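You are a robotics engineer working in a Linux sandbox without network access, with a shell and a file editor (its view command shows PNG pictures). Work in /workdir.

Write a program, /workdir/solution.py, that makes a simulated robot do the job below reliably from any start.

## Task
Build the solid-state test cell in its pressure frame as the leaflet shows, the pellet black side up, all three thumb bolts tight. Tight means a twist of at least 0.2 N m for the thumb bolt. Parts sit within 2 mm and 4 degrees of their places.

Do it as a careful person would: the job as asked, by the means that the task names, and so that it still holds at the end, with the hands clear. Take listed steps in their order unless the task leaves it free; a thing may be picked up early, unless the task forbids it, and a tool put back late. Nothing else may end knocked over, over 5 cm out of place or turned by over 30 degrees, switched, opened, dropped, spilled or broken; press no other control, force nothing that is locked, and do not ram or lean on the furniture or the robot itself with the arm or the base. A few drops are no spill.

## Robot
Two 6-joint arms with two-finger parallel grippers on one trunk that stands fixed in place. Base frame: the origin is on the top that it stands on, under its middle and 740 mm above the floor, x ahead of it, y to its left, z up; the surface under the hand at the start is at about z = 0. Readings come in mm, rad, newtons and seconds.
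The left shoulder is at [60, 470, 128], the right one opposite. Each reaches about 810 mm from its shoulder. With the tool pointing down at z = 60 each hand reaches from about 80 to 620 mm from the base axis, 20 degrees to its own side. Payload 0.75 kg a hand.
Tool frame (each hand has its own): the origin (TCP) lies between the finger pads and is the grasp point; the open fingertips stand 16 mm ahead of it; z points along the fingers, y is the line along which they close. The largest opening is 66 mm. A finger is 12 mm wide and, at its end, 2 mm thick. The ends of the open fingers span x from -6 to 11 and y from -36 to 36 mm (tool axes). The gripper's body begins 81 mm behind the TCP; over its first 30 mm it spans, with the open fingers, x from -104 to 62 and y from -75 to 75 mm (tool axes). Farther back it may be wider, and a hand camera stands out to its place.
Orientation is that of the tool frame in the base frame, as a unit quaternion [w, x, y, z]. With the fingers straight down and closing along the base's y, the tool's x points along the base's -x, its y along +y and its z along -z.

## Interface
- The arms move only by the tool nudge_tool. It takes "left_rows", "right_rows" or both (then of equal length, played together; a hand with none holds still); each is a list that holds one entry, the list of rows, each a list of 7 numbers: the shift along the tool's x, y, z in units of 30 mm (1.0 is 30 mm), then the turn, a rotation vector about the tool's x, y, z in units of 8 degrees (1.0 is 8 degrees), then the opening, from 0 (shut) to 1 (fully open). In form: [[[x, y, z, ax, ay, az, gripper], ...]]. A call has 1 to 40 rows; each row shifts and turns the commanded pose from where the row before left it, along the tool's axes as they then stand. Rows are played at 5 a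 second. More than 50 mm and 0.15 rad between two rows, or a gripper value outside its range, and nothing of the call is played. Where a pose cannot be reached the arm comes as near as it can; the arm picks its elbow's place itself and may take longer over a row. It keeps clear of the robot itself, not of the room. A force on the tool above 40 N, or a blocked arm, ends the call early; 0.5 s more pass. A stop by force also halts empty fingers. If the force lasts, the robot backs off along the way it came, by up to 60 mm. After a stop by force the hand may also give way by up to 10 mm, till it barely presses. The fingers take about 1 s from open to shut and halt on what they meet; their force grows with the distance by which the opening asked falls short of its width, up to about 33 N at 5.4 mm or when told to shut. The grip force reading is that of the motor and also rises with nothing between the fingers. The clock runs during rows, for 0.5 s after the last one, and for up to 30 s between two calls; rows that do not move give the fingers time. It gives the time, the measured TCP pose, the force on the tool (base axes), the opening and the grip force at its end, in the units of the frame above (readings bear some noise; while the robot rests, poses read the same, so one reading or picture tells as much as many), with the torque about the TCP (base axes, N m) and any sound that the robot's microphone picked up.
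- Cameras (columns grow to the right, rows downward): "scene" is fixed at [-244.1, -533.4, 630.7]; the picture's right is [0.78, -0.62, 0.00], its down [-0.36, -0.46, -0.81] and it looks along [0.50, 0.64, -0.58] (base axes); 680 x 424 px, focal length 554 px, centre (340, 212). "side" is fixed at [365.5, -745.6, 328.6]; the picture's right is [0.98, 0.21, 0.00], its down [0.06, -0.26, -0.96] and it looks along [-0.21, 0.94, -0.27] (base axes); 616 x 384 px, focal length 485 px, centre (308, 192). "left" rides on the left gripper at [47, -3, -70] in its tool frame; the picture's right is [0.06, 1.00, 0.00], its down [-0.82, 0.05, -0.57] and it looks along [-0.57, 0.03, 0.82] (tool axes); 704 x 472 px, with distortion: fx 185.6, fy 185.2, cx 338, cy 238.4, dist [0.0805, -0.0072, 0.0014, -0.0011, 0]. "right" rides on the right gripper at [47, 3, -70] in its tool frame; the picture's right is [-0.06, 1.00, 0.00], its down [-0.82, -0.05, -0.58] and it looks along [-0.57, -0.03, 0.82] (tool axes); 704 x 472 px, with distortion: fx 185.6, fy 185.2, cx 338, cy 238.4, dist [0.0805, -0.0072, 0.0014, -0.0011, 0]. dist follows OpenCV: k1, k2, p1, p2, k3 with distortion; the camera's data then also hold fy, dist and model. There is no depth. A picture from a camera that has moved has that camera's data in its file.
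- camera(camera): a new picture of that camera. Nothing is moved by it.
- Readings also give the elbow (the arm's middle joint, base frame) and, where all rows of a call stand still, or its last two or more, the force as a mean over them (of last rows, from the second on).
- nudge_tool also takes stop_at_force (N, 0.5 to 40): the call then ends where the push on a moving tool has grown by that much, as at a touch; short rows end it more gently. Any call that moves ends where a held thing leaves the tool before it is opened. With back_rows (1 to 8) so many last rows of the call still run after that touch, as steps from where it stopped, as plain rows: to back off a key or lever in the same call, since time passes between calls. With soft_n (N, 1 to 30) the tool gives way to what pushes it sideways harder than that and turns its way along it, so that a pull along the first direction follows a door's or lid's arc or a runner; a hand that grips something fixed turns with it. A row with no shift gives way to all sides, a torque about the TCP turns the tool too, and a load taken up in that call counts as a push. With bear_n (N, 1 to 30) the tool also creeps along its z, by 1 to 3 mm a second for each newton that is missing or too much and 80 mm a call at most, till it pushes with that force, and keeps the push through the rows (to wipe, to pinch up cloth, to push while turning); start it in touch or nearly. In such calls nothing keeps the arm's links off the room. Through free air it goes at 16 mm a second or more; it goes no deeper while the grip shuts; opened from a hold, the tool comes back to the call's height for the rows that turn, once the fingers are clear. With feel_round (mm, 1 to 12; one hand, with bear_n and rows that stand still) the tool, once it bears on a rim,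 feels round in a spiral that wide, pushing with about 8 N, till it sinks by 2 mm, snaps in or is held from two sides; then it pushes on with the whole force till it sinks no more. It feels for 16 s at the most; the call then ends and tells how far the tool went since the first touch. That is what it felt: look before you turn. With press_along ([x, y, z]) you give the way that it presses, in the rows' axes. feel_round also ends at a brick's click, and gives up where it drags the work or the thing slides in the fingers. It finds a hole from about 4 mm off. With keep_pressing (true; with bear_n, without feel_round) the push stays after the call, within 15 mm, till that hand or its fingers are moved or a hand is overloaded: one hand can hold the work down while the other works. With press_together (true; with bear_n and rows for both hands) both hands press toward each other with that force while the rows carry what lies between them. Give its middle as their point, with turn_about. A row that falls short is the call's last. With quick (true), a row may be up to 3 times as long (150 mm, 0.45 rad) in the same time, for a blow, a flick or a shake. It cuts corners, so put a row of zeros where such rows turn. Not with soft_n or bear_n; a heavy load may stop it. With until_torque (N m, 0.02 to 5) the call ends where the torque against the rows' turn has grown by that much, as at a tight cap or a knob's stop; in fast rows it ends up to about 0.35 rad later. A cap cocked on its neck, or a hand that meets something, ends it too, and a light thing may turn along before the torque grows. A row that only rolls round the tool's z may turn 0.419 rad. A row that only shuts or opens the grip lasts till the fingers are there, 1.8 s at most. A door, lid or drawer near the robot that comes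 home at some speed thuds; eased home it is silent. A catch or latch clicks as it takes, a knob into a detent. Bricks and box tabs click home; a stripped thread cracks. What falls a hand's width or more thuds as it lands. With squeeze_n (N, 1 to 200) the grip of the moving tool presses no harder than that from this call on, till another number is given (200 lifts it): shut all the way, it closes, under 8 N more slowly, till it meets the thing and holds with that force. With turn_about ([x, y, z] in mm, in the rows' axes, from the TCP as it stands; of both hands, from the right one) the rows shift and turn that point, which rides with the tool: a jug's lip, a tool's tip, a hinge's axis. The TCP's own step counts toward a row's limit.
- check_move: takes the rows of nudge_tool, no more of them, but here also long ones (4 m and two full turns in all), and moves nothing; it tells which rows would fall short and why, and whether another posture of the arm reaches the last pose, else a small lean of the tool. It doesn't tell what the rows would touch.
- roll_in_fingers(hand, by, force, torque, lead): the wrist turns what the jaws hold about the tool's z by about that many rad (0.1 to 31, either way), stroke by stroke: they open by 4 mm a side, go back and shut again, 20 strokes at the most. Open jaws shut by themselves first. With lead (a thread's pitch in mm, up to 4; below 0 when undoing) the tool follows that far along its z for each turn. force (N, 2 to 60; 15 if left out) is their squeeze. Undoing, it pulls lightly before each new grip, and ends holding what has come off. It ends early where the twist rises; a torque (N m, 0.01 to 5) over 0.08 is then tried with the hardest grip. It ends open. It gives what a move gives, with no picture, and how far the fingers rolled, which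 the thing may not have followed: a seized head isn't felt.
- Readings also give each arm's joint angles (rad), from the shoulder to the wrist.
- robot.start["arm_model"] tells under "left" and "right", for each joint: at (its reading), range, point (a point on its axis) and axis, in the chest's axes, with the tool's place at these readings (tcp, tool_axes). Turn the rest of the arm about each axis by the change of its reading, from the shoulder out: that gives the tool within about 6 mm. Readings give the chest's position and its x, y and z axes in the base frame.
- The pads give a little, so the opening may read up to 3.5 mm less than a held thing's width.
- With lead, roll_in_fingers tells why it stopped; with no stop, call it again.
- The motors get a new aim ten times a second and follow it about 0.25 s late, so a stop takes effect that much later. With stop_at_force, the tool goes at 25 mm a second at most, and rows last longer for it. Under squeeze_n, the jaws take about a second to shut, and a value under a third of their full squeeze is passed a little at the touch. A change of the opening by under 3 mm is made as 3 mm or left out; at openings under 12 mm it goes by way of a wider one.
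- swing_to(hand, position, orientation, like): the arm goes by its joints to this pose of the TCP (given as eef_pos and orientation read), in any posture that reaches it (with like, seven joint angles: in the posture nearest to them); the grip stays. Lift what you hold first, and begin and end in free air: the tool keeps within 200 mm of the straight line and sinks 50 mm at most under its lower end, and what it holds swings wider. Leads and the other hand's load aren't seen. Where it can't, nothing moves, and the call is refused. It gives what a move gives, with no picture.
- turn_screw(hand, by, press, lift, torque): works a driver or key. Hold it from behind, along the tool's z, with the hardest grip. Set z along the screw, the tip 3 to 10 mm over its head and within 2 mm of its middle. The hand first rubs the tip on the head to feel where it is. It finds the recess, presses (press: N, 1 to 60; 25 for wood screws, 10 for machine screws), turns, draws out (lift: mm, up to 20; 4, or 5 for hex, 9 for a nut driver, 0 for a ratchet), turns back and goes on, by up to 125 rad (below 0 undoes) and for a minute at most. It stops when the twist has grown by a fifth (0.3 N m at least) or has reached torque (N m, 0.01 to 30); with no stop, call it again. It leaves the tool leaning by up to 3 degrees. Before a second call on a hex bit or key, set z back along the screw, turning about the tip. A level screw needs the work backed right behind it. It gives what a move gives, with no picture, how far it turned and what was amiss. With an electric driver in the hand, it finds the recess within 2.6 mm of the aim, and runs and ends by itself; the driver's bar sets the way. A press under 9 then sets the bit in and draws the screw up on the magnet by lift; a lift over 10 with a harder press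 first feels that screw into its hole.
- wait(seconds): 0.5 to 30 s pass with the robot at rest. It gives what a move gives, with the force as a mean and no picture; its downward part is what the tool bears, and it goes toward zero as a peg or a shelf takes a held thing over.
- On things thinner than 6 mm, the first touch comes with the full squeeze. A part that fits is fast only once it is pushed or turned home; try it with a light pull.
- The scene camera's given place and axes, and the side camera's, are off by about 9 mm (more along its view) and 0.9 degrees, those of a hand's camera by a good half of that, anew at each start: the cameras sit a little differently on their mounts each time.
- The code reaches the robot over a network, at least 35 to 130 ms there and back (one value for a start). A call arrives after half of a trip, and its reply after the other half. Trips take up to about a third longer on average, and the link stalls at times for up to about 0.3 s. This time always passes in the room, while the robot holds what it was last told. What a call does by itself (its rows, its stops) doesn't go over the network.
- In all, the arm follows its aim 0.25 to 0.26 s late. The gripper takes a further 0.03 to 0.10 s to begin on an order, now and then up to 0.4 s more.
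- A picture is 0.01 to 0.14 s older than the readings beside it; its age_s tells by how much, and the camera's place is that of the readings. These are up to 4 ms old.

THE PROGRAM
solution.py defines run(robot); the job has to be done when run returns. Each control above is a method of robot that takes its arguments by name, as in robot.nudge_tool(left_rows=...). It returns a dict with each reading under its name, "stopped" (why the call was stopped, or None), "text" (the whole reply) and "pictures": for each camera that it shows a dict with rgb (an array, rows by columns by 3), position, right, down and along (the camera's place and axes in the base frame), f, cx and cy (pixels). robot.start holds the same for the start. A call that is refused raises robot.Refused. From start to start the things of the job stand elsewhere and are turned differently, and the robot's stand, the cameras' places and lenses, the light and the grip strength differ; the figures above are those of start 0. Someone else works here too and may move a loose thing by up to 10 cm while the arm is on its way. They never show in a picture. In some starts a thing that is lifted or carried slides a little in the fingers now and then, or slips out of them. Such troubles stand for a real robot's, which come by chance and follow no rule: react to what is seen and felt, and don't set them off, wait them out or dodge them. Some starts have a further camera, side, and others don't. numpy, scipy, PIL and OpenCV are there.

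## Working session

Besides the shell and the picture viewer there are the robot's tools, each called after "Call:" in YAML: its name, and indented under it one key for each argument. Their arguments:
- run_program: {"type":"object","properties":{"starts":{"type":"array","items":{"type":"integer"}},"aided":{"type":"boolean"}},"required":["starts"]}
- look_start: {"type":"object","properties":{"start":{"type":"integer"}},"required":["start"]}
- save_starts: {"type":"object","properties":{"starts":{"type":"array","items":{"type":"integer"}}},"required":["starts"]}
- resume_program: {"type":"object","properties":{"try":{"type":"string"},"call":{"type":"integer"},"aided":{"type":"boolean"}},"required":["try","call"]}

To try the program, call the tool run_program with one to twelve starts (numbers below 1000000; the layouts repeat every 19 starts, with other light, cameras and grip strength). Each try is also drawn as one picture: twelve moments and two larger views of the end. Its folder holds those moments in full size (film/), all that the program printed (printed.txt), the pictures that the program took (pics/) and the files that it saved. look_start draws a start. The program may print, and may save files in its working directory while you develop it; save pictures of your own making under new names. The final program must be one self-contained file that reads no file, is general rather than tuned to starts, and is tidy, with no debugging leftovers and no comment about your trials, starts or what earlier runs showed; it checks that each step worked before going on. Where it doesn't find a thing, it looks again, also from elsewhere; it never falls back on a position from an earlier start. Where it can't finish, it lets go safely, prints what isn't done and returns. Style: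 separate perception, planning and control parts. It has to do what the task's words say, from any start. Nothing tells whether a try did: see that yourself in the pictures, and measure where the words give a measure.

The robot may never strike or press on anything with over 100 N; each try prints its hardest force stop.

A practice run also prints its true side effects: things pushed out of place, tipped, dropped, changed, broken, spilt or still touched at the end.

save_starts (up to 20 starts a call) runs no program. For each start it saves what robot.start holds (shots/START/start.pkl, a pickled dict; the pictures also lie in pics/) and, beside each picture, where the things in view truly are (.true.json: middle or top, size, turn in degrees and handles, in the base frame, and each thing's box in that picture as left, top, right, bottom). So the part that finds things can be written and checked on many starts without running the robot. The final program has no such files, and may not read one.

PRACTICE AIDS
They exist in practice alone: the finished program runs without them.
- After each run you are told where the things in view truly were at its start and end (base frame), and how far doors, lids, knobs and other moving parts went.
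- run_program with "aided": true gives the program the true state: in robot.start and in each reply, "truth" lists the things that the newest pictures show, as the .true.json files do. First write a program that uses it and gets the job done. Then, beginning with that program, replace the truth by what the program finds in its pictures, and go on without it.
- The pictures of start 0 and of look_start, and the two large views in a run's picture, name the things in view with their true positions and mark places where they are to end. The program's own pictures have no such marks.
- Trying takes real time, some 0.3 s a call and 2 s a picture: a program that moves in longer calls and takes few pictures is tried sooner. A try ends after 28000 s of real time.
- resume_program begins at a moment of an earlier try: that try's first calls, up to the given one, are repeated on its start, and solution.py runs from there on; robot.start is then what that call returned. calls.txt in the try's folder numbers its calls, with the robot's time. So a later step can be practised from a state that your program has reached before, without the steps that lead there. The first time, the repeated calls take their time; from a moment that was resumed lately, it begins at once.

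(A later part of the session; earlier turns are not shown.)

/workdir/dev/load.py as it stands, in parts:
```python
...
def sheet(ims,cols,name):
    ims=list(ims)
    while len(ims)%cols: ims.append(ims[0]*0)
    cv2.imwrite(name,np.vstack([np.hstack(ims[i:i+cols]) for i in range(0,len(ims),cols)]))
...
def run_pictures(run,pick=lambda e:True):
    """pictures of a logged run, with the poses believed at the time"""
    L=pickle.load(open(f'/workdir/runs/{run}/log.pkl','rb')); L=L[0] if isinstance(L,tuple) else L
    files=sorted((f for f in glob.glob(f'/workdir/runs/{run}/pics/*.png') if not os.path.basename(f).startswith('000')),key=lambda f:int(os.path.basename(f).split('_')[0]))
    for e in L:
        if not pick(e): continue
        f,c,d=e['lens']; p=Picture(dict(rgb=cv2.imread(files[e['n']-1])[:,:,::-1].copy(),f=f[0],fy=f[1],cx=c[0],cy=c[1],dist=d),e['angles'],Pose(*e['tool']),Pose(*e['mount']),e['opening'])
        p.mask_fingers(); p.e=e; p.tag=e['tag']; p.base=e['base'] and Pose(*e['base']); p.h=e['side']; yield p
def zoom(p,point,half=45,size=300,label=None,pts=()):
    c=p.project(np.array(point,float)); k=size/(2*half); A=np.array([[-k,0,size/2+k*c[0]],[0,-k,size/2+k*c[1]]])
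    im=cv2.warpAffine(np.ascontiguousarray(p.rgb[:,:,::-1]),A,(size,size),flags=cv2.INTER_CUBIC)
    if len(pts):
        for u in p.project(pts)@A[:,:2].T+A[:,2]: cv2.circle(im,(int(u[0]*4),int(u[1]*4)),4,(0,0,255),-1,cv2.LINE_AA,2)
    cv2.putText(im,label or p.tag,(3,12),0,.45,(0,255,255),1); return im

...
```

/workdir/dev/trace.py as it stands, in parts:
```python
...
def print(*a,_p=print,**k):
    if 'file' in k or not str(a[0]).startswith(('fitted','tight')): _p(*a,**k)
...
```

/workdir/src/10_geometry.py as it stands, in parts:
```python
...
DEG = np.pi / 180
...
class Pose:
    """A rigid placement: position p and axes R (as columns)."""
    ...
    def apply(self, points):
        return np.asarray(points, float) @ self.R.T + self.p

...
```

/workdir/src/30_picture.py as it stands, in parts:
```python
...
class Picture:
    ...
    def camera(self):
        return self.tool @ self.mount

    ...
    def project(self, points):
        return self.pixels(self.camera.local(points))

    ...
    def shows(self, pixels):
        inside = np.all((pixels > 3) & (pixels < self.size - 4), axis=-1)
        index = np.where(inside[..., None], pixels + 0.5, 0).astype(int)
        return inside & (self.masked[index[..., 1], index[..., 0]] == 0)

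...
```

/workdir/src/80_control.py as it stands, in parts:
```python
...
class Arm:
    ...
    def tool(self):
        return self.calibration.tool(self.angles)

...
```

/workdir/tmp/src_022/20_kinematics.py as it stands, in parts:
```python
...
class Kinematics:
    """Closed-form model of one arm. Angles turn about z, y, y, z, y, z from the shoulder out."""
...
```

```bash
cd /workdir; cat > tmp/a.py <<'E'
exec(open('/workdir/dev/load.py').read())
ims=[]
for run,ns in(('023_start50',None),('023_start41',None),('023_start53',None)):
    P=list(run_pictures(run,lambda e:len(e['fixtures'])>=2))
    for lo,hi in((0.25,0.6),(0.6,0.8)):
        best=[]
        for p in P:
            tr=Pose(*p.e['fixtures'][1]); c=tr.apply([0,0,20.]); d=p.camera.p-c
            if lo<d[2]/np.linalg.norm(d)<hi and p.shows(p.project(tr.apply([[-70,0,20.],[70,0,20],[0,0,20]]))).all(): best.append((np.linalg.norm(d),p.e['n'],p,c))
        best.sort(key=lambda b:b[:2])
        for b in best[:1]: ims.append(zoom(b[2],b[3],185*105/b[0]*1.1,700,run+' #%d'%b[1]))
sheet(ims,3,'/workdir/tmp/z.png')
E
python3 tmp/a.py; awk '/TAKE lower/{f=1} f' runs/023_start55/notes.txt | grep -v -E "base #|search" | cut -c1-210 | head -40; echo; awk '/TAKE cell body/{f=1} f' runs/023_start38/notes.txt | cut -c1-210 | head -30; tail -25 runs/023_start38/calls.txt | cut -c1-400;  echo; awk '/TAKE steel jacket/{f=1} f' runs/023_start49/notes.txt | cut -c1-210 | head -30
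```

```text
 249 TAKE lower seal ring left 0 [267.42, 187.25, 22.0] to [230.0, 100.0, 0.0]
 263   loose #43 [-0.29, -1.71, 0.78] 0.98 65 [-0.36, 0.87, 0.52]
 267   loose #44 [-0.22, 0.55, 0.93] 0.97 65 
 270   loose #45 [0.09, 0.17, 0.55] 0.93 53 
 273   hold [2.34, 0.1, 15.87] 21.7 3.6
 276   held #46 [-0.03, -0.06, -0.04] [0.23, -0.06, 0.0] 0.76 53 z 18.68
 281   feed 0.0 5 end 1.4(0.3,-0.2)6N | 3.4(1.3,0.4)2 2.3(0.2,-0.2)0 1.8(0.1,-0.2)2 1.8(0.1,-0.2)2 1.4(0.3,-0.2)6
 287 TAKE lower seal ring right 8 [230.32, 99.78, 0.0] to [156.11, -13.49, 39.0]
 301   loose #47 [-0.2, 1.57, -0.43] 0.99 65 [-0.23, 0.9, 0.55]
 306   loose #48 [0.05, 0.54, 0.03] 0.98 65 
 310   loose #49 [1.26, -0.27, -0.07] 0.62 42 
 310 RECOVER the lower seal ring is not where it was
 338 found lower seal ring [229.44, 101.18, -0.47] from [231.44, 101.62, -0.47]
 338 TAKE lower seal ring right 8 [229.44, 101.18, -0.47] to [156.11, -13.49, 39.0]
 353   loose #53 [0.78, 0.61, -0.11] 0.97 65 [-0.22, 0.91, 0.54]
 358   loose #54 [0.18, 0.44, 0.29] 0.94 65 
 364   loose #55 [4.23, -1.19, -0.12] 0.56 48 
 366 STOP stopped in row 6 (right hand): the held thing left the tool; the commanded pose is now the measured one
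 366 RECOVER the right arm was stopped: stopped in row 6 (right hand): the held thing left the tool; the commanded pose is now the measured one
 393 found lower seal ring [234.25, 101.51, -0.41] from [233.5, 101.26, -0.41]
 393 TAKE lower seal ring right 8 [234.25, 101.51, -0.41] to [156.11, -13.49, 39.0]
 409   loose #59 [0.88, 0.48, 0.13] 0.98 65 [-0.36, 0.91, 0.54]
 414   loose #60 [0.0, 0.36, 0.14] 0.93 65 
 417   loose #61 [0.74, -0.35, -0.06] 0.49 40 
 417 RECOVER the lower seal ring is not where it was
 445 found lower seal ring [234.03, 101.9, -0.19] from [235.87, 102.0, -0.19]
 445 TAKE lower seal ring right 8 [234.03, 101.9, -0.19] to [156.11, -13.49, 39.0]
 460   loose #65 [0.97, 0.35, -0.04] 0.99 65 [-0.23, 0.91, 0.53]
 465   loose #66 [-0.13, 0.6, -0.03] 0.9 65 
 469   loose #67 [-0.77, 0.37, -0.08] 0.55 44 
 469 RECOVER the lower seal ring is not where it was
 497 found lower seal ring [234.02, 102.33, -0.35] from [234.11, 103.22, -0.35]
 497 TAKE lower seal ring right 8 [234.02, 102.33, -0.35] to [156.11, -13.49, 39.0]
 512   loose #71 [1.17, 0.46, 0.05] 0.99 65 [-0.23, 0.9, 0.55]
 517   loose #72 [0.03, 0.53, 0.16] 0.96 65 
 521   loose #73 [0.41, -0.02, -0.24] 0.56 44 
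 521 RECOVER the lower seal ring is not where it was
 549 found lower seal ring [234.04, 103.04, -0.38] from [235.62, 103.31, -0.38]
 549 TAKE lower seal ring right 8 [234.04, 103.04, -0.38] to [156.11, -13.49, 39.0]
 564   loose #77 [0.86, 0.69, -0.09] 0.99 65 [-0.21, 0.92, 0.56]

 333 TAKE cell body left 35 [-4.29, 295.38, 0.0] to [130.0, 250.0, 0.0]
 342   loose #55 [-0.01, -0.63, -0.29] 0.88 215 [0.2, 0.24, 0.23]
 345 RECOVER swing_to was refused: it found no way there; nothing moved
 351 TAKE cell body left 35 [-4.3, 294.75, -0.29] to [130.0, 250.0, 0.0]
 355   loose #56 [-0.08, -0.12, 0.02] 0.9 215 [0.2, 0.23, 0.24]
 358 RECOVER swing_to was refused: it found no way there; nothing moved
 364 TAKE cell body left 35 [-4.38, 294.63, -0.27] to [130.0, 250.0, 0.0]
 367   loose #57 [0.19, 0.07, 0.13] 0.87 215 [0.21, 0.24, 0.23]
 371 RECOVER swing_to was refused: it found no way there; nothing moved
 377 TAKE cell body left 35 [-4.19, 294.7, -0.14] to [130.0, 250.0, 0.0]
 380   loose #58 [0.14, -0.1, 0.03] 0.89 215 [0.22, 0.23, 0.24]
 384 RECOVER swing_to was refused: it found no way there; nothing moved
 390 TAKE cell body left 35 [-4.05, 294.6, -0.11] to [130.0, 250.0, 0.0]
 393   loose #59 [-0.28, 0.19, -0.12] 0.89 215 [0.22, 0.24, 0.23]
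 397 RECOVER swing_to was refused: it found no way there; nothing moved
 402 TAKE cell body left 35 [-4.33, 294.78, -0.23] to [130.0, 250.0, 0.0]
 406   loose #60 [-0.12, -0.09, 0.0] 0.9 215 [0.22, 0.24, 0.24]
 409 RECOVER swing_to was refused: it found no way there; nothing moved
 415 TAKE cell body left 35 [-4.45, 294.69, -0.23] to [130.0, 250.0, 0.0]
 418   loose #61 [0.36, 0.06, 0.07] 0.91 215 [0.21, 0.24, 0.23]
 422 GIVE UP swing_to was refused: it found no way there; nothing moved
 436 END
295 402.9 s swing_to
296 404.6 s nudge_tool
297 405.5 s nudge_tool
298 406.3 s swing_to
299 406.5 s camera
300 407.8 s nudge_tool
301 409.8 s nudge_tool
302 410.8 s swing_to
303 412.0 s nudge_tool
304 413.9 s nudge_tool
305 414.7 s swing_to
306 415.5 s swing_to
307 417.3 s nudge_tool
308 418.1 s nudge_tool
309 418.9 s swing_to
310 419.1 s camera
311 420.4 s nudge_tool
312 422.4 s nudge_tool
313 423.5 s swing_to
314 424.7 s nudge_tool
315 426.5 s nudge_tool
316 427.4 s swing_to
317 428.2 s swing_to
318 435.2 s nudge_tool
319 436.0 s swing_to

 434 TAKE steel jacket left 65 [-64.42, 171.47, 0.0] to [130.0, 275.0, 0.0]
 447   loose #65 [1.6, -0.96, 0.24] 0.75 161 [-1.02, -0.03, -0.01]
 453   loose #66 [1.26, 0.64, -0.33] 0.81 132 
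 457   loose #67 [2.14, 3.69, -0.34] 0.09 47 
 457 RECOVER the steel jacket is not where it was
 468   search 20 24 0.81 [-93.14, 162.44, 0.0]
 468   search 20 24 0.0 None
 468   search 20 24 0.0 None
 468   search 20 24 0.0 None
 468   search 20 24 0.0 None
 468   search 20 24 0.0 None
 468   search 20 24 0.0 None
 468   search 20 24 0.0 None
 468   search 20 24 0.0 None
 468 found steel jacket [-93.14, 162.44, 0.0] from [-61.56, 171.16, -0.09]
 468 RECOVER no arm can bring the steel jacket to its place
 473 RECOVER no arm can bring the steel jacket to its place
 479 RECOVER no arm can bring the steel jacket to its place
 481 RECOVER no arm can bring the steel jacket to its place
 483 RECOVER no arm can bring the steel jacket to its place
 485 GIVE UP no arm can bring the steel jacket to its place
 495 END
```

View /workdir/tmp/z.png

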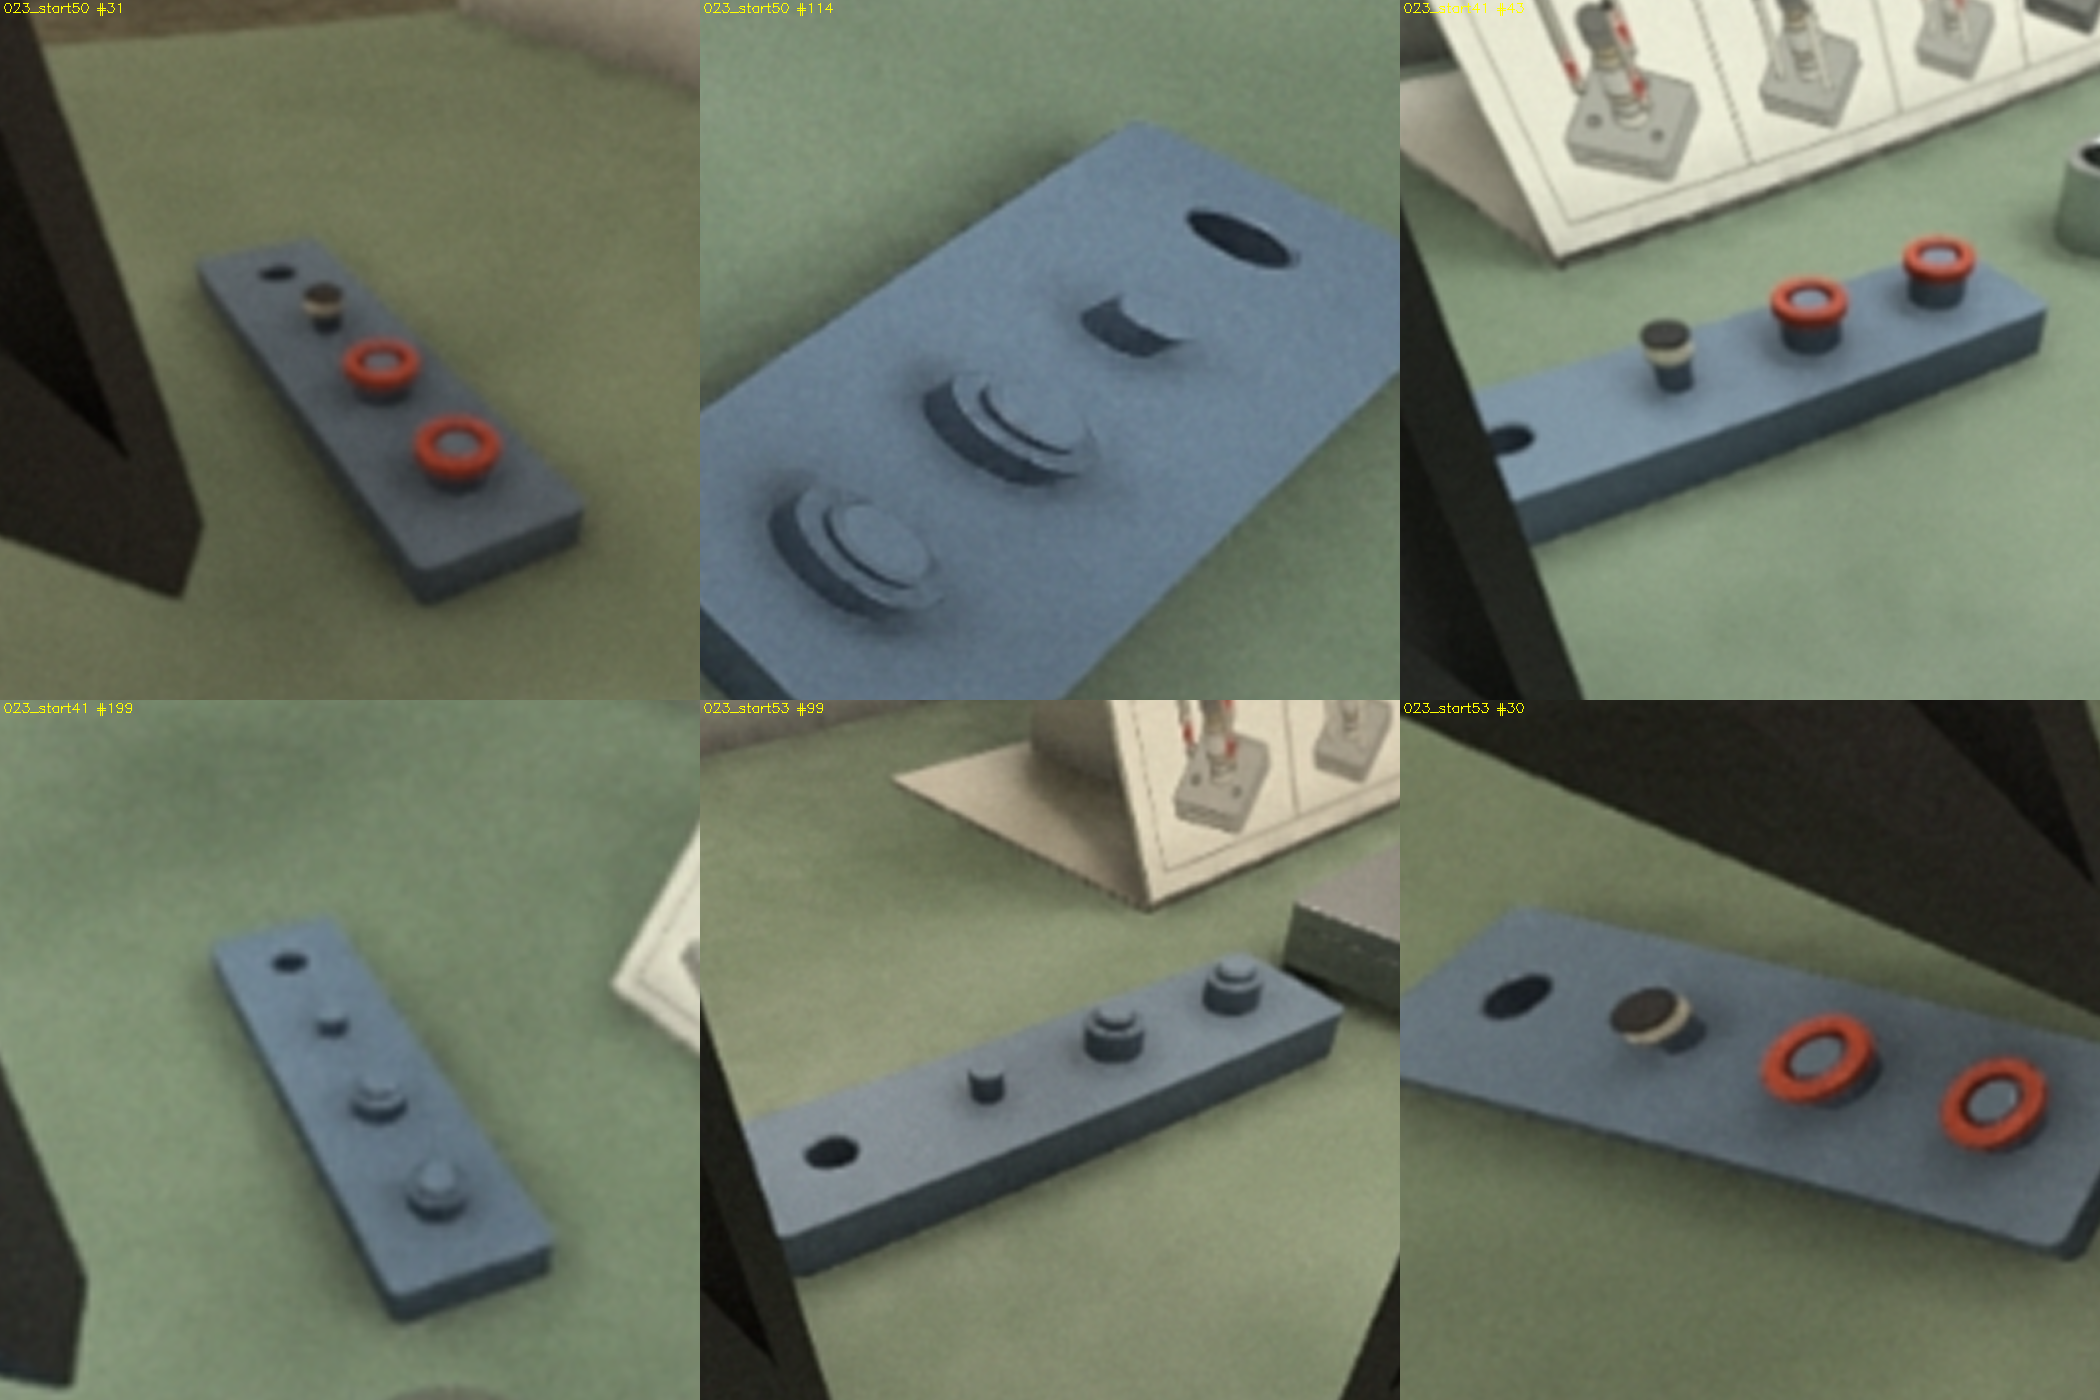

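```bash
cd /workdir; grep -B3 -A14 -E "left the tool" runs/023_start41/notes.txt | grep -v -E "base #|search" | cut -c1-170 | head -50; for s in 41 46 50; do awk '/TAKE pellet/{f=1} /SEAT pellet/{f=0} f' runs/023_start$s/notes.txt | grep -E "feed|held|drop" | cut -c1-90; echo; done; grep -E "TAKE|RECOVER" runs/023_start41/notes.txt | cut -c1-80 | tail -22; for r in runs/0*; do grep -H -c "left the tool" $r/notes.txt $r/printed.txt 2>/dev/null | grep -v ":0"; done
```

```text
 243   loose #44 [-0.11, -0.01, 0.33] 0.78 105 
 248   loose #45 [-0.22, -0.03, 0.23] 0.75 63 
 251   hold [4.36, 0.1, 36.74] 12.2 15.7
 254 STOP stopped in row 13 (left hand): the held thing left the tool; the commanded pose is now the measured one
 254 RECOVER the left arm was stopped: stopped in row 13 (left hand): the held thing left the tool; the commanded pose is now the measured one
 273 found steel piston [242.79, 209.78, 0.0] from [248.69, 150.3, 0.88]
 273 TAKE steel piston left 0 [242.79, 209.78, 0.0] to [227.84, 4.33, 27.0]
 279   loose #49 [-9.01, -9.85, 0.02] 0.0 113 [0.02, 0.01, -0.0]
 279 RECOVER the steel piston is not where it was
--
 945   loose #121 [-0.86, 1.33, 1.19] 0.83 82 [-0.92, 0.35, 1.16]
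 951   loose #122 [0.24, 0.29, 0.87] 0.89 81 
 953   loose #123 [1.15, -0.64, 0.38] 0.87 57 
 955 STOP stopped in row 6 (left hand): the held thing left the tool; the commanded pose is now the measured one
 955 RECOVER the left arm was stopped: stopped in row 6 (left hand): the held thing left the tool; the commanded pose is now the measured one
 982 found brass piston [532.78, 300.7, 2.44] from [532.96, 303.11, 2.44]
 982 TAKE brass piston left 0 [532.78, 300.7, 2.44] to [227.3, 4.31, 71.0]
 986   loose #127 [1.12, 0.82, -0.62] 0.8 81 [-0.88, 0.36, 1.13]
 993   loose #128 [0.46, 0.45, 0.46] 0.89 81 
 995   loose #129 [-0.82, 0.24, -0.03] 0.91 51 
 998   hold [2.24, 0.0, 28.44] 30.9 15.7
1007   held #130 [-0.2, -0.03, 0.1] [0.0, -0.31, 0.0] 0.93 51 z 98.81
1007   fitted cell body [0.16, 1.08, 42.95] 0.04 0.69 89
1022   feed 11.5 16 end -1.6(-1.0,-0.2)7N | 3.4(0.6,0.4)-0 2.1(0.5,0.3)-0 2.1(0.6,-0.2)-1 2.2(0.6,-0.1)-2 2.3(0.6,-0.1)-1 2.3(0.5,-0.2)-2 2.3(0.5,-0.2)-2 2.3(0.5,-0.2)-1 
1022   held #131 [-0.02, 0.02, 0.11] [-0.08, 0.05, -0.0] 0.88 51 z 80.97
1022   fitted cell body [0.26, 1.44, 42.96] 0.06 0.62 67
1036   feed 11.5 15 end -1.7(-0.2,0.3)8N | -0.1(-0.4,-0.9)-1 2.2(-0.8,-0.5)-2 2.5(0.6,-0.3)-1 2.5(0.4,-0.7)-1 2.5(0.4,-0.7)-1 2.5(0.3,-0.7)-0 2.2(0.2,-0.4)-0 2.4(-0.1,0.4
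 535   held #80 [0.3, -0.03, -0.2] [0.08, 0.23, 0.0] 0.89 26 z 96.31
 548   feed 2.4 14 end -3.4(-0.6,0.4)2N | 4.5(0.6,0.1)0 2.4(-0.6,-0.5)1 3.3(-0.2,-1.2)-1 3
 548   held #81 [0.17, 0.07, -0.34] [0.03, -0.22, -0.0] 1.0 16 z 75.89
 552   drop_in True 0.0

 505   held #74 [-0.15, 0.02, 0.31] [0.02, 0.11, 0.0] 0.96 24 z 97.36
 512   feed 2.4 6 end -2.3(-0.0,0.8)0N | 2.4(0.4,0.8)0 1.8(0.1,0.4)0 1.9(0.2,0.3)-0 1.0(0.
 512   held #75 [-0.12, -0.09, 0.11] [-0.03, -0.15, -0.0] 0.95 24 z 76.39
 516   drop_in True 0.0

 517   held #76 [-0.04, -0.02, 0.05] [0.02, 0.15, 0.0] 0.96 23 z 98.15
 527   feed 2.4 11 end -1.1(0.0,-0.8)6N | 3.4(1.5,-0.5)1 3.0(0.8,-0.7)0 3.1(-0.0,0.6)0 3.0
 527   held #77 [-0.1, 0.03, 0.14] [-0.03, -0.03, -0.0] 0.92 24 z 77.2
 531   drop_in True 0.0

 342 TAKE lower seal ring left 0 [357.86, 152.52, 22.0] to [227.65, 4.42, 39.0]
 410 TAKE cell body left 0 [197.32, 158.62, 0.0] to [227.71, 4.45, 43.0]
 459 TAKE steel jacket left 0 [366.56, 49.57, 0.0] to [227.48, 4.27, 49.0]
 512 TAKE pellet left 0 [371.24, 240.86, 22.0] to [227.18, 4.52, 65.0]
 557 TAKE upper seal ring left 0 [364.8, 196.83, 22.0] to [227.22, 4.59, 78.2]
 698 RECOVER the upper seal ring won't go in
 727 TAKE upper seal ring left 0 [365.43, 196.22, 23.96] to [227.69, 4.01, 78.2]
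 869 RECOVER the upper seal ring won't go in
 900 TAKE upper seal ring left 0 [364.37, 196.32, 23.98] to [227.65, 4.36, 78.2]
 936 TAKE brass piston left 0 [529.87, 303.1, 0.0] to [227.3, 4.31, 71.0]
 955 RECOVER the left arm was stopped: stopped in row 6 (left hand): the held th
 982 TAKE brass piston left 0 [532.78, 300.7, 2.44] to [227.3, 4.31, 71.0]
1159 RECOVER the brass piston won't go in
1191 TAKE brass piston left 0 [532.98, 302.27, 2.25] to [227.51, 4.57, 71.0]
1343 TAKE black cap right 0 [361.29, -67.38, 0.0] to [227.41, 4.14, 91.0]
1392 TAKE spacer sleeve right 4 [233.75, -234.48, 8.0] to [194.38, 33.83, 15.5]
1437 TAKE spacer sleeve right 0 [254.26, -186.63, 8.0] to [271.33, 19.71, 15.5]
1488 TAKE spacer sleeve right 0 [274.7, -138.79, 8.0] to [219.68, -40.23, 15.5]
1533 TAKE pressure plate right -8 [82.73, -271.79, 0.0] to [227.88, 4.59, 101.0]
1586 TAKE thumb bolt right 8 [277.56, -255.13, 3.5] to [194.3, 33.76, 14.3]
1653 TAKE thumb bolt right 12 [299.9, -207.47, 3.5] to [271.62, 18.87, 14.3]
1716 TAKE thumb bolt right 0 [317.43, -157.59, 3.5] to [219.79, -41.25, 14.3]
runs/020_start2/printed.txt:1
runs/020_start7/printed.txt:1
runs/021_start12/notes.txt:1
runs/023_start39/notes.txt:4
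runs/023_start39/printed.txt:2
runs/023_start41/notes.txt:4
runs/023_start41/printed.txt:2
runs/023_start46/notes.txt:8
runs/023_start46/printed.txt:4
runs/023_start50/notes.txt:4
runs/023_start50/printed.txt:2
runs/023_start55/notes.txt:2
runs/023_start55/printed.txt:1
```

```bash
cd /workdir; cat > dev/zm.py <<'E'
exec(open('/workdir/dev/load.py').read())
# usage: zm.py half run:n,n,.. run:n,..  (zoom on the tool's pinch)
half=float(sys.argv[1]); ims=[]
for a in sys.argv[2:]:
    run,ns=a.split(':'); ns=[int(n) for n in ns.split(',')]
    ims+=[zoom(p,p.tool.apply(np.array([2.8,0,16.])),half,380,'%s #%d %s %.1f'%(run[-2:],p.e['n'],p.tag,p.e['opening'])) for p in run_pictures(run,lambda e:e['n'] in ns)]
sheet(ims,min(4,len(ims)),'/workdir/tmp/z.png')
E
python3 dev/zm.py 70 023_start55:48,49,55,61 023_start49:65,66,67 023_start39:97
```

```text
(no output)
```

View /workdir/tmp/z.png

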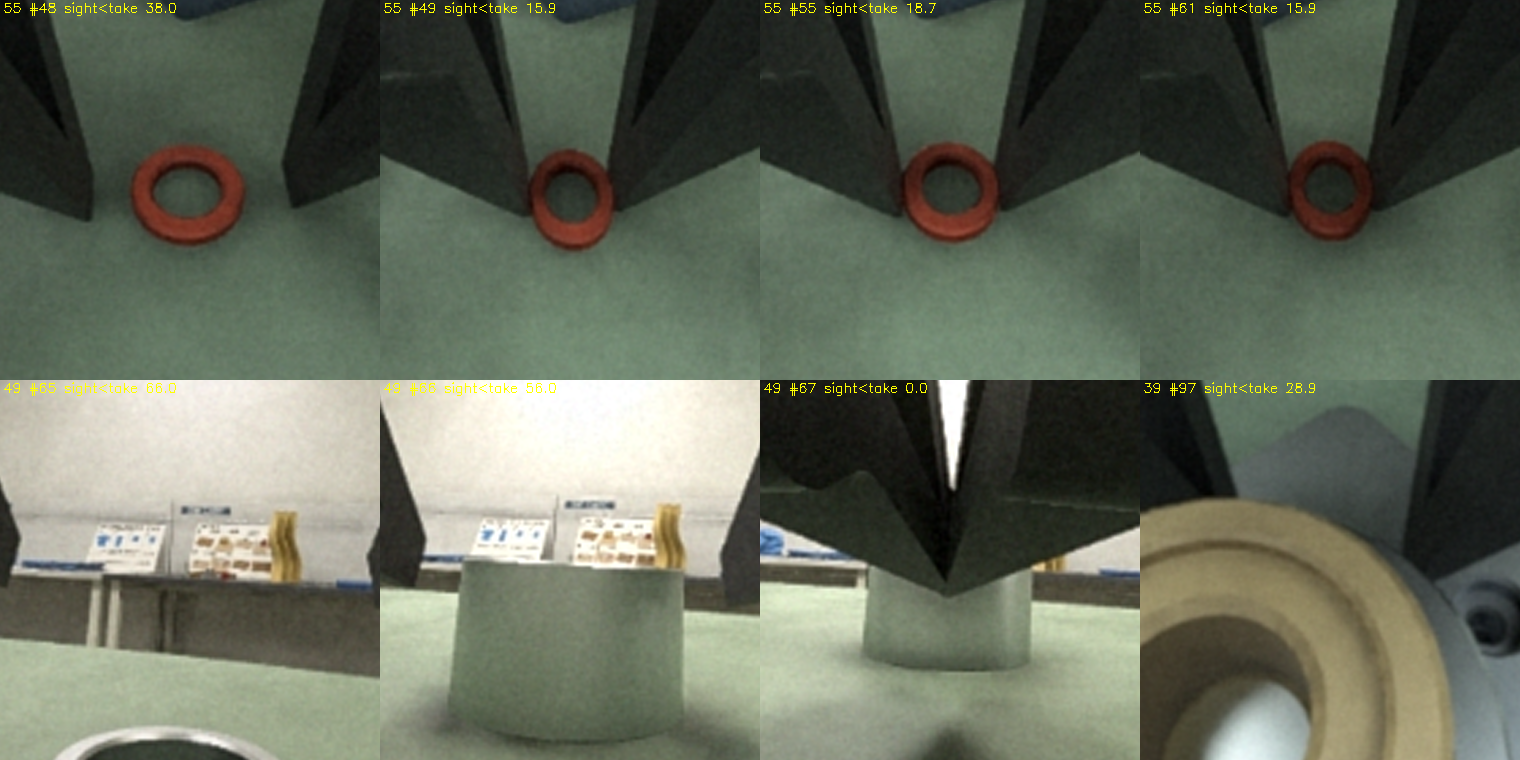

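```bash
cd /workdir; cat > tmp/a.py <<'E'
exec(open('/workdir/dev/load.py').read())
st=pickle.load(open('shots/0/start.pkl','rb'))
for h in('left','right'):
    K=Kinematics(st['arm_model'][h],np.array([0,0,128.])); print(h,np.array(st['arm_model'][h]['range'])/DEG,K.signs,K.upper,K.fore,K.hand,K.low/DEG,K.high/DEG)
L,M=pickle.load(open('runs/023_start38/log.pkl','rb'))
for m in M:
    if 335<m[6]<358: print(m[0],m[1],m[6],m[3]/DEG,m[5]/DEG,m[10])
print(M[-1][11][:6]/DEG)
E
python3 tmp/a.py; sed -n '/^ 254 STOP/,/TAKE lower/p' runs/023_start41/notes.txt | cut -c1-140; ls runs; ls dev
```

```text
left [[-175.  175.]
 [-104.   70.]
 [   0.    0.]
 [   2.  178.]
 [-175.  175.]
 [-105.  126.]
 [-175.  175.]] [-1.  1.  1. -1.  1. -1.] [ 59.56   0.   300.02] 299.97443224381635 199.7456883139158 [ -76. -104.    2. -175. -105. -175.] [ 64.  70. 178. 175. 126. 175.]
right [[-175.  175.]
 [-104.   70.]
 [   0.    0.]
 [   2.  178.]
 [-175.  175.]
 [-105.  126.]
 [-175.  175.]] [1. 1. 1. 1. 1. 1.] [ 59.54   0.   299.99] 300.0301818150967 199.7438860140655 [ -64. -104.    2. -175. -105. -175.] [ 76.  70. 178. 175. 126. 175.]
play left 341.2 [-73.6  -18.53 149.61 -35.41  66.48 131.5 ] [-73.52 -18.78 149.51 -34.89  66.59 130.69] [-1.0, -0.4, 1.5]
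swing left 342.1 [-73.6  -18.53 149.61 -35.41  66.48 131.5 ] [-73.51 -18.62 149.59 -34.9   66.57 131.32] [0.0, -1.0, 0.5]
play left 343.5 [-73.6  -18.53 149.61 -35.41  66.48 131.5 ] [-73.51 -18.51 149.69 -35.02  66.4  131.72] [0.1, 0.5, 0.6]
play left 345.5 [-73.66 -11.42 152.46 -38.62  58.66 138.39] [-73.5  -12.72 152.11 -37.7   59.81 137.11] [-0.5, -0.7, 0.8]
swing left 346.5 [-73.5  -13.07 151.79 -37.9   59.95 137.13] [-73.51 -12.71 152.12 -37.7   59.81 137.22] [-0.2, -0.8, -0.8]
play left 347.8 [-73.5  -13.07 151.79 -37.9   59.95 137.13] [-73.51 -12.72 152.12 -37.7   59.81 137.22] [0.0, 0.1, 0.5]
play left 349.6 [-73.51 -20.41 148.13 -34.78  68.12 130.05] [-73.53 -19.6  148.82 -34.5   68.2  130.52] [-1.3, -0.5, -1.3]
swing left 350.4 [-73.51 -20.41 148.13 -34.78  68.12 130.05] [-73.52 -19.72 148.81 -34.5   68.2  130.29] [0.3, 0.2, -1.7]
swing right 351.3 [-11.52 -24.48 105.03  -1.39  98.85   0.52] [-11.52 -24.12 105.59  -1.38  98.89   0.52] [0.0, 0.2, 0.2]
play left 353.3 [-73.51 -20.41 148.13 -34.78  68.12 130.05] [-73.52 -19.81 148.71 -34.49  68.12 130.12] [1.2, -1.2, -1.5]
play left 354.2 [-73.91 -18.34 149.53 -35.46  66.37 131.53] [-73.51 -18.39 149.6  -35.12  66.29 131.72] [-0.5, 0.2, 0.5]
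swing left 355.1 [-73.91 -18.34 149.53 -35.46  66.37 131.53] [-73.63 -18.22 149.6  -35.13  66.3  131.61] [-0.3, 1.2, -0.2]
play left 356.5 [-73.91 -18.34 149.53 -35.46  66.37 131.53] [-73.64 -18.23 149.6  -35.2   66.31 131.61] [0.5, -0.3, 1.3]
[ 0.81 -0.26  0.39 -1.49 -0.13 -2.75]
 254 STOP stopped in row 13 (left hand): the held thing left the tool; the commanded pose is now the measured one
 254 RECOVER the left arm was stopped: stopped in row 13 (left hand): the held thing left the tool; the commanded pose is now the measured o
 273   search 16 38 0.81 [242.79, 209.78, 0.0]
 273   search 16 38 0.29 [291.56, 17.65, 21.0]
 273   search 16 38 0.18 [351.71, 194.84, 27.0]
 273   search 16 38 0.17 [336.24, 141.53, 12.0]
 273   search 16 38 0.0 None
 273   search 16 38 0.51 [228.32, 16.14, 31.0]
 273 found steel piston [242.79, 209.78, 0.0] from [248.69, 150.3, 0.88]
 273 TAKE steel piston left 0 [242.79, 209.78, 0.0] to [227.84, 4.33, 27.0]
 279   loose #49 [-9.01, -9.85, 0.02] 0.0 113 [0.02, 0.01, -0.0]
 279 RECOVER the steel piston is not where it was
 296   search 16 38 0.75 [288.08, 282.16, 0.0]
 296   search 16 38 0.36 [204.07, 64.42, 21.0]
 296   search 16 38 0.2 [359.04, 201.51, 27.0]
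 296   search 16 38 0.25 [336.07, 145.45, 12.0]
 296   search 16 38 0.0 None
 296   search 16 38 0.0 None
 296 found steel piston [288.08, 282.16, 0.0] from [242.79, 209.78, 0.0]
 296 TAKE steel piston left 0 [288.08, 282.16, 0.0] to [227.84, 4.33, 27.0]
 301   loose #53 [1.8, -0.39, 0.62] 0.78 114 [0.49, 0.11, -0.12]
 307   loose #54 [-0.16, 0.04, 0.29] 0.73 103 
 312   loose #55 [0.01, -0.17, 0.24] 0.72 62 
 315   hold [3.6, 0.08, 36.33] 12.2 15.9
 321   held #56 [-0.26, -0.07, 0.58] [0.27, 1.32, -0.0] 0.75 61 z 46.06
 321   base #56 [0.05, -0.07, 0.15, 0.03]
 321   fitted white cup [-0.23, 0.21, 16.99] 0.1 0.85 53
 335   feed 4.0 16 end -5.2(0.3,-0.5)5N | 2.1(1.2,0.3)-1 1.7(1.0,0.3)-2 2.1(1.0,0.3)-1 2.0(-1.3,-0.4)-1 1.8(-0.7,-0.5)-2 1.7(-0.3,-0.4)-1 1.
 335   held #57 [0.0, -0.19, 0.26] [0.12, 0.73, -0.0] 0.81 39 z 25.67
 342   base #58 [-0.23, 0.16, 0.25, -0.03]
 342   fitted white cup [-0.26, 0.02, 16.98] 0.1 0.82 58
 342   fitted steel piston [-0.67, -0.59, 25.94] 0.58 0.83 92
 342 SEAT steel piston True
 342 TAKE lower seal ring left 0 [357.86, 152.52, 22.0] to [227.65, 4.42, 39.0]
002_start16
003_start0
004_start0
005_start0
006_start0
006_start6
006_start8
007_start0
007_start6
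007_start8
008_start4
010_start4
011_start0
011_start10
011_start14
011_start16
011_start5
011_start7
012_start0
013_start0
013_start5
013_start7
014_start5
015_start5
016_start5
017_start5
018_start5
019_start3
019_start5
019_start7
020_start2
020_start3
020_start5
020_start7
021_start0
021_start1
021_start12
021_start16
021_start18
021_start8
022_start19
022_start22
023_start38
023_start39
023_start40
023_start41
023_start46
023_start49
023_start50
023_start53
023_start54
023_start55
an1.py
an10.py
an11.py
an12.py
an13.py
an14.py
an15.py
an16.py
an17.py
an18.py
an19.py
an2.py
an20.py
an21.py
an22.py
an23.py
an24.py
an25.py
an26.py
an27.py
an28.py
an2b.py
an3.py
an30.py
an31.py
an32.py
an33.py
an34.py
an4.py
an5.py
an6.py
an7.py
an8.py
an9.py
base_lib.py
data.py
e1.py
e10.py
e11.py
e12.py
e2.py
e3.py
e4.py
e5.py
e6.py
e7.py
e8.py
e9.py
ed.py
fit0.py
geo.py
job1.py
job2.py
lay.py
lint.py
load.py
mk.sh
mon.sh
plancheck.py
trace.py
truth.py
v1.py
v2.py
z.py
zb.py
zm.py
zt.py
```

```bash
cd /workdir; ls; wc -l src/*; cat dev/mk.sh; kill 5141 2>/dev/null; cat src/10_geometry.py src/20_kinematics.py
```

```text
__pycache__
dev
notes.txt
pics
runs
shots
solution.py
src
start0
tmp
   103 src/10_geometry.py
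    79 src/20_kinematics.py
   166 src/30_picture.py
   199 src/40_shapes.py
   104 src/45_parts.py
    83 src/50_calibration.py
   282 src/60_search.py
   231 src/70_planning.py
   136 src/75_transfers.py
   214 src/80_control.py
   163 src/85_scout.py
   386 src/90_job.py
  2146 total
#!/bin/sh
cd /workdir; cat src/*.py "$@" > solution.py; python3 -m py_compile solution.py
from dataclasses import dataclass
from functools import cached_property, lru_cache
from itertools import chain, islice, product, takewhile

import cv2
import numpy as np
from scipy.optimize import least_squares
from scipy.spatial import ConvexHull
from scipy.spatial.transform import Rotation

DEG = np.pi / 180
UP = np.array([0.0, 0.0, 1.0])


# =====================================================================
# Geometry
# =====================================================================

def rotation(vector):
    return cv2.Rodrigues(np.asarray(vector, float))[0]


def rotation_vector(matrix):
    return Rotation.from_matrix(matrix).as_rotvec()


def rot_z(angle):
    c, s = np.cos(angle), np.sin(angle)
    return np.array([[c, -s, 0.0], [s, c, 0.0], [0.0, 0.0, 1.0]])


def rot_y(angle):
    c, s = np.cos(angle), np.sin(angle)
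    return np.array([[c, 0.0, s], [0.0, 1.0, 0.0], [-s, 0.0, c]])


def wrap(angle, period=2 * np.pi):
    return (angle + period / 2) % period - period / 2


def heading(angle):
    return np.array([np.cos(angle), np.sin(angle), 0.0])


def unit(vectors):
    return vectors / (np.linalg.norm(vectors, axis=-1, keepdims=True) + 1e-12)


def at_height(point, z):
    return np.array([point[0], point[1], z], float)


def apart(a, b):
    """Distance in plan view."""
    return float(np.hypot(a[0] - b[0], a[1] - b[1]))


def tool_axes(yaw, lean=0.0):
    """The tool pointing down, its camera side facing away from yaw, its tips leaning toward yaw."""
    return rot_z(yaw) @ rot_y(np.pi - lean)


class Pose:
    """A rigid placement: position p and axes R (as columns)."""

    def __init__(self, p, R=None):
        self.p = np.array(p, float)
        self.R = np.eye(3) if R is None else R

    def __matmul__(self, other):
        return Pose(self.p + self.R @ other.p, self.R @ other.R)

    def inverse(self):
        return Pose(-self.R.T @ self.p, self.R.T)

    def apply(self, points):
        return np.asarray(points, float) @ self.R.T + self.p

    def local(self, points):
        return (np.asarray(points, float) - self.p) @ self.R

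    def shifted(self, shift):
        return Pose(self.p + shift, self.R)

    def varied(self, change):
        """Shifted by change[:3] and turned in place by change[3:], both in the outer axes."""
        return Pose(self.p + change[:3], rotation(change[3:]) @ self.R)

    def change_to(self, other):
        return np.r_[other.p - self.p, rotation_vector(other.R @ self.R.T)]

    @property
    def yaw(self):
        return float(np.arctan2(self.R[1, 0], self.R[0, 0]))

    @property
    def tilt(self):
        return float(np.arccos(min(abs(self.R[2, 2]), 1.0)))


def settled(pose, z=None):
    """The same pose standing upright, at another height if one is given."""
    return Pose(at_height(pose.p, pose.p[2] if z is None else z), rot_z(pose.yaw))


# =====================================================================
# Arm model
# =====================================================================

JOINTS = [0, 1, 3, 4, 5, 6]                 # the moving entries of the seven joint readings
TICK = 2 * np.pi / 4096                     # one encoder step
TURN_INWARD, TURN_OUTWARD = 76.0 * DEG, 64.0 * DEG   # beyond these the arm meets its own base


class Kinematics:
    """Closed-form model of one arm. Angles turn about z, y, y, z, y, z from the shoulder out."""

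    def __init__(self, model, chest):
        at, axes, points = (np.array(model[key])[JOINTS] for key in ("at", "axis", "point"))
        self.signs, frame, frames = np.ones(6), np.eye(3), []
        for i, turn in enumerate((rot_z, rot_y, rot_y, rot_z, rot_y, rot_z)):
            self.signs[i] = np.sign(axes[i] @ frame[:, 2 if turn is rot_z else 1])
            frame = frame @ turn(self.signs[i] * at[i])
            frames.append(frame)
        self.shoulder = points[1] + chest
        self.upper = frames[1].T @ (points[2] - points[1]) * [1, 0, 1]
        self.fore = np.linalg.norm(points[4] - points[2])
        self.hand = np.linalg.norm(np.array(model["tcp"]) - points[4])
        limits = np.sort(np.array(model["range"])[JOINTS] * self.signs[:, None], axis=1)
        limits[0] = (-TURN_INWARD, TURN_OUTWARD) if self.shoulder[1] > 0 else (-TURN_OUTWARD, TURN_INWARD)
        self.low, self.high = limits.T

    def chain(self, a):
        """Elbow, wrist centre, the six joint axes and the tool's pose."""
        plane = rot_z(a[0])
        fore = plane @ rot_y(a[1] + a[2])
        rolled = fore @ rot_z(a[3])
        tool = rolled @ rot_y(a[4]) @ rot_z(a[5])
        elbow = self.shoulder + plane @ rot_y(a[1]) @ self.upper
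        wrist = elbow + self.fore * fore[:, 2]
        axes = np.array([UP, plane[:, 1], plane[:, 1], fore[:, 2], rolled[:, 1], tool[:, 2]])
        return elbow, wrist, axes, Pose(wrist + self.hand * tool[:, 2], tool)

    def forward(self, a):
        return self.chain(a)[3]

    def jacobian(self, a, point):
        """Shift of a point carried by the tool, and the tool's turn, for each joint."""
        elbow, wrist, axes, _ = self.chain(a)
        pivots = np.array([self.shoulder, self.shoulder, elbow, wrist, wrist, wrist])
        return np.vstack([np.cross(axes, point - pivots).T, axes.T])

    def weight_torque(self, a):
        """Torque of the arm's own weight about each joint, in N m."""
        elbow, wrist, axes, tool = self.chain(a)
        masses = ((1, 0.8, 0.3 * self.shoulder + 0.7 * elbow), (2, 0.75, 0.4 * elbow + 0.6 * wrist),
                  (5, 0.75, tool.apply([-8.0, 0.0, -115.0])))
        pivots = np.array([self.shoulder, self.shoulder, elbow, wrist, wrist, wrist])
        torque = np.zeros(6)
        for link, mass, centre in masses:
            arm = centre - pivots[:link + 1]
            torque[:link + 1] += 9.81e-3 * mass * (axes[:link + 1, 1] * arm[:, 0] - axes[:link + 1, 0] * arm[:, 1])
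        return torque

    def inverse(self, pose):
        """Joint angles with the elbow up, or None where the arm is too short."""
        x, y, z = pose.p - self.hand * pose.R[:, 2] - self.shoulder
        reach, upper = np.sqrt(x * x + y * y + z * z), np.hypot(self.upper[0], self.upper[2])
        bend = (reach ** 2 - upper ** 2 - self.fore ** 2) / (2 * upper * self.fore)
        if abs(bend) > 0.985:
            return None
        bend, kink = np.arccos(bend), np.arctan2(self.upper[0], self.upper[2])
        rise = np.arctan2(self.fore * np.sin(bend), upper + self.fore * np.cos(bend))
        a0, a1, a2 = np.arctan2(y, x), np.arctan2(np.hypot(x, y), z) - rise - kink, bend + kink
        M = rot_y(a1 + a2).T @ rot_z(a0).T @ pose.R
        return np.array([a0, a1, a2, np.arctan2(M[1, 2], M[0, 2]), np.arccos(np.clip(M[2, 2], -1, 1)),
                         np.arctan2(M[2, 1], -M[2, 0])])

    def allows(self, a, margin=0.0):
        """Within the joint ranges and clear of the straight wrist."""
        slack = margin + np.array([0.0, 0.03, 0.03, 0.05, 0.05, 0.05])
        return a is not None and a[4] > 0.3 and bool(np.all(a >= self.low + slack) and np.all(a <= self.high - slack))
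```

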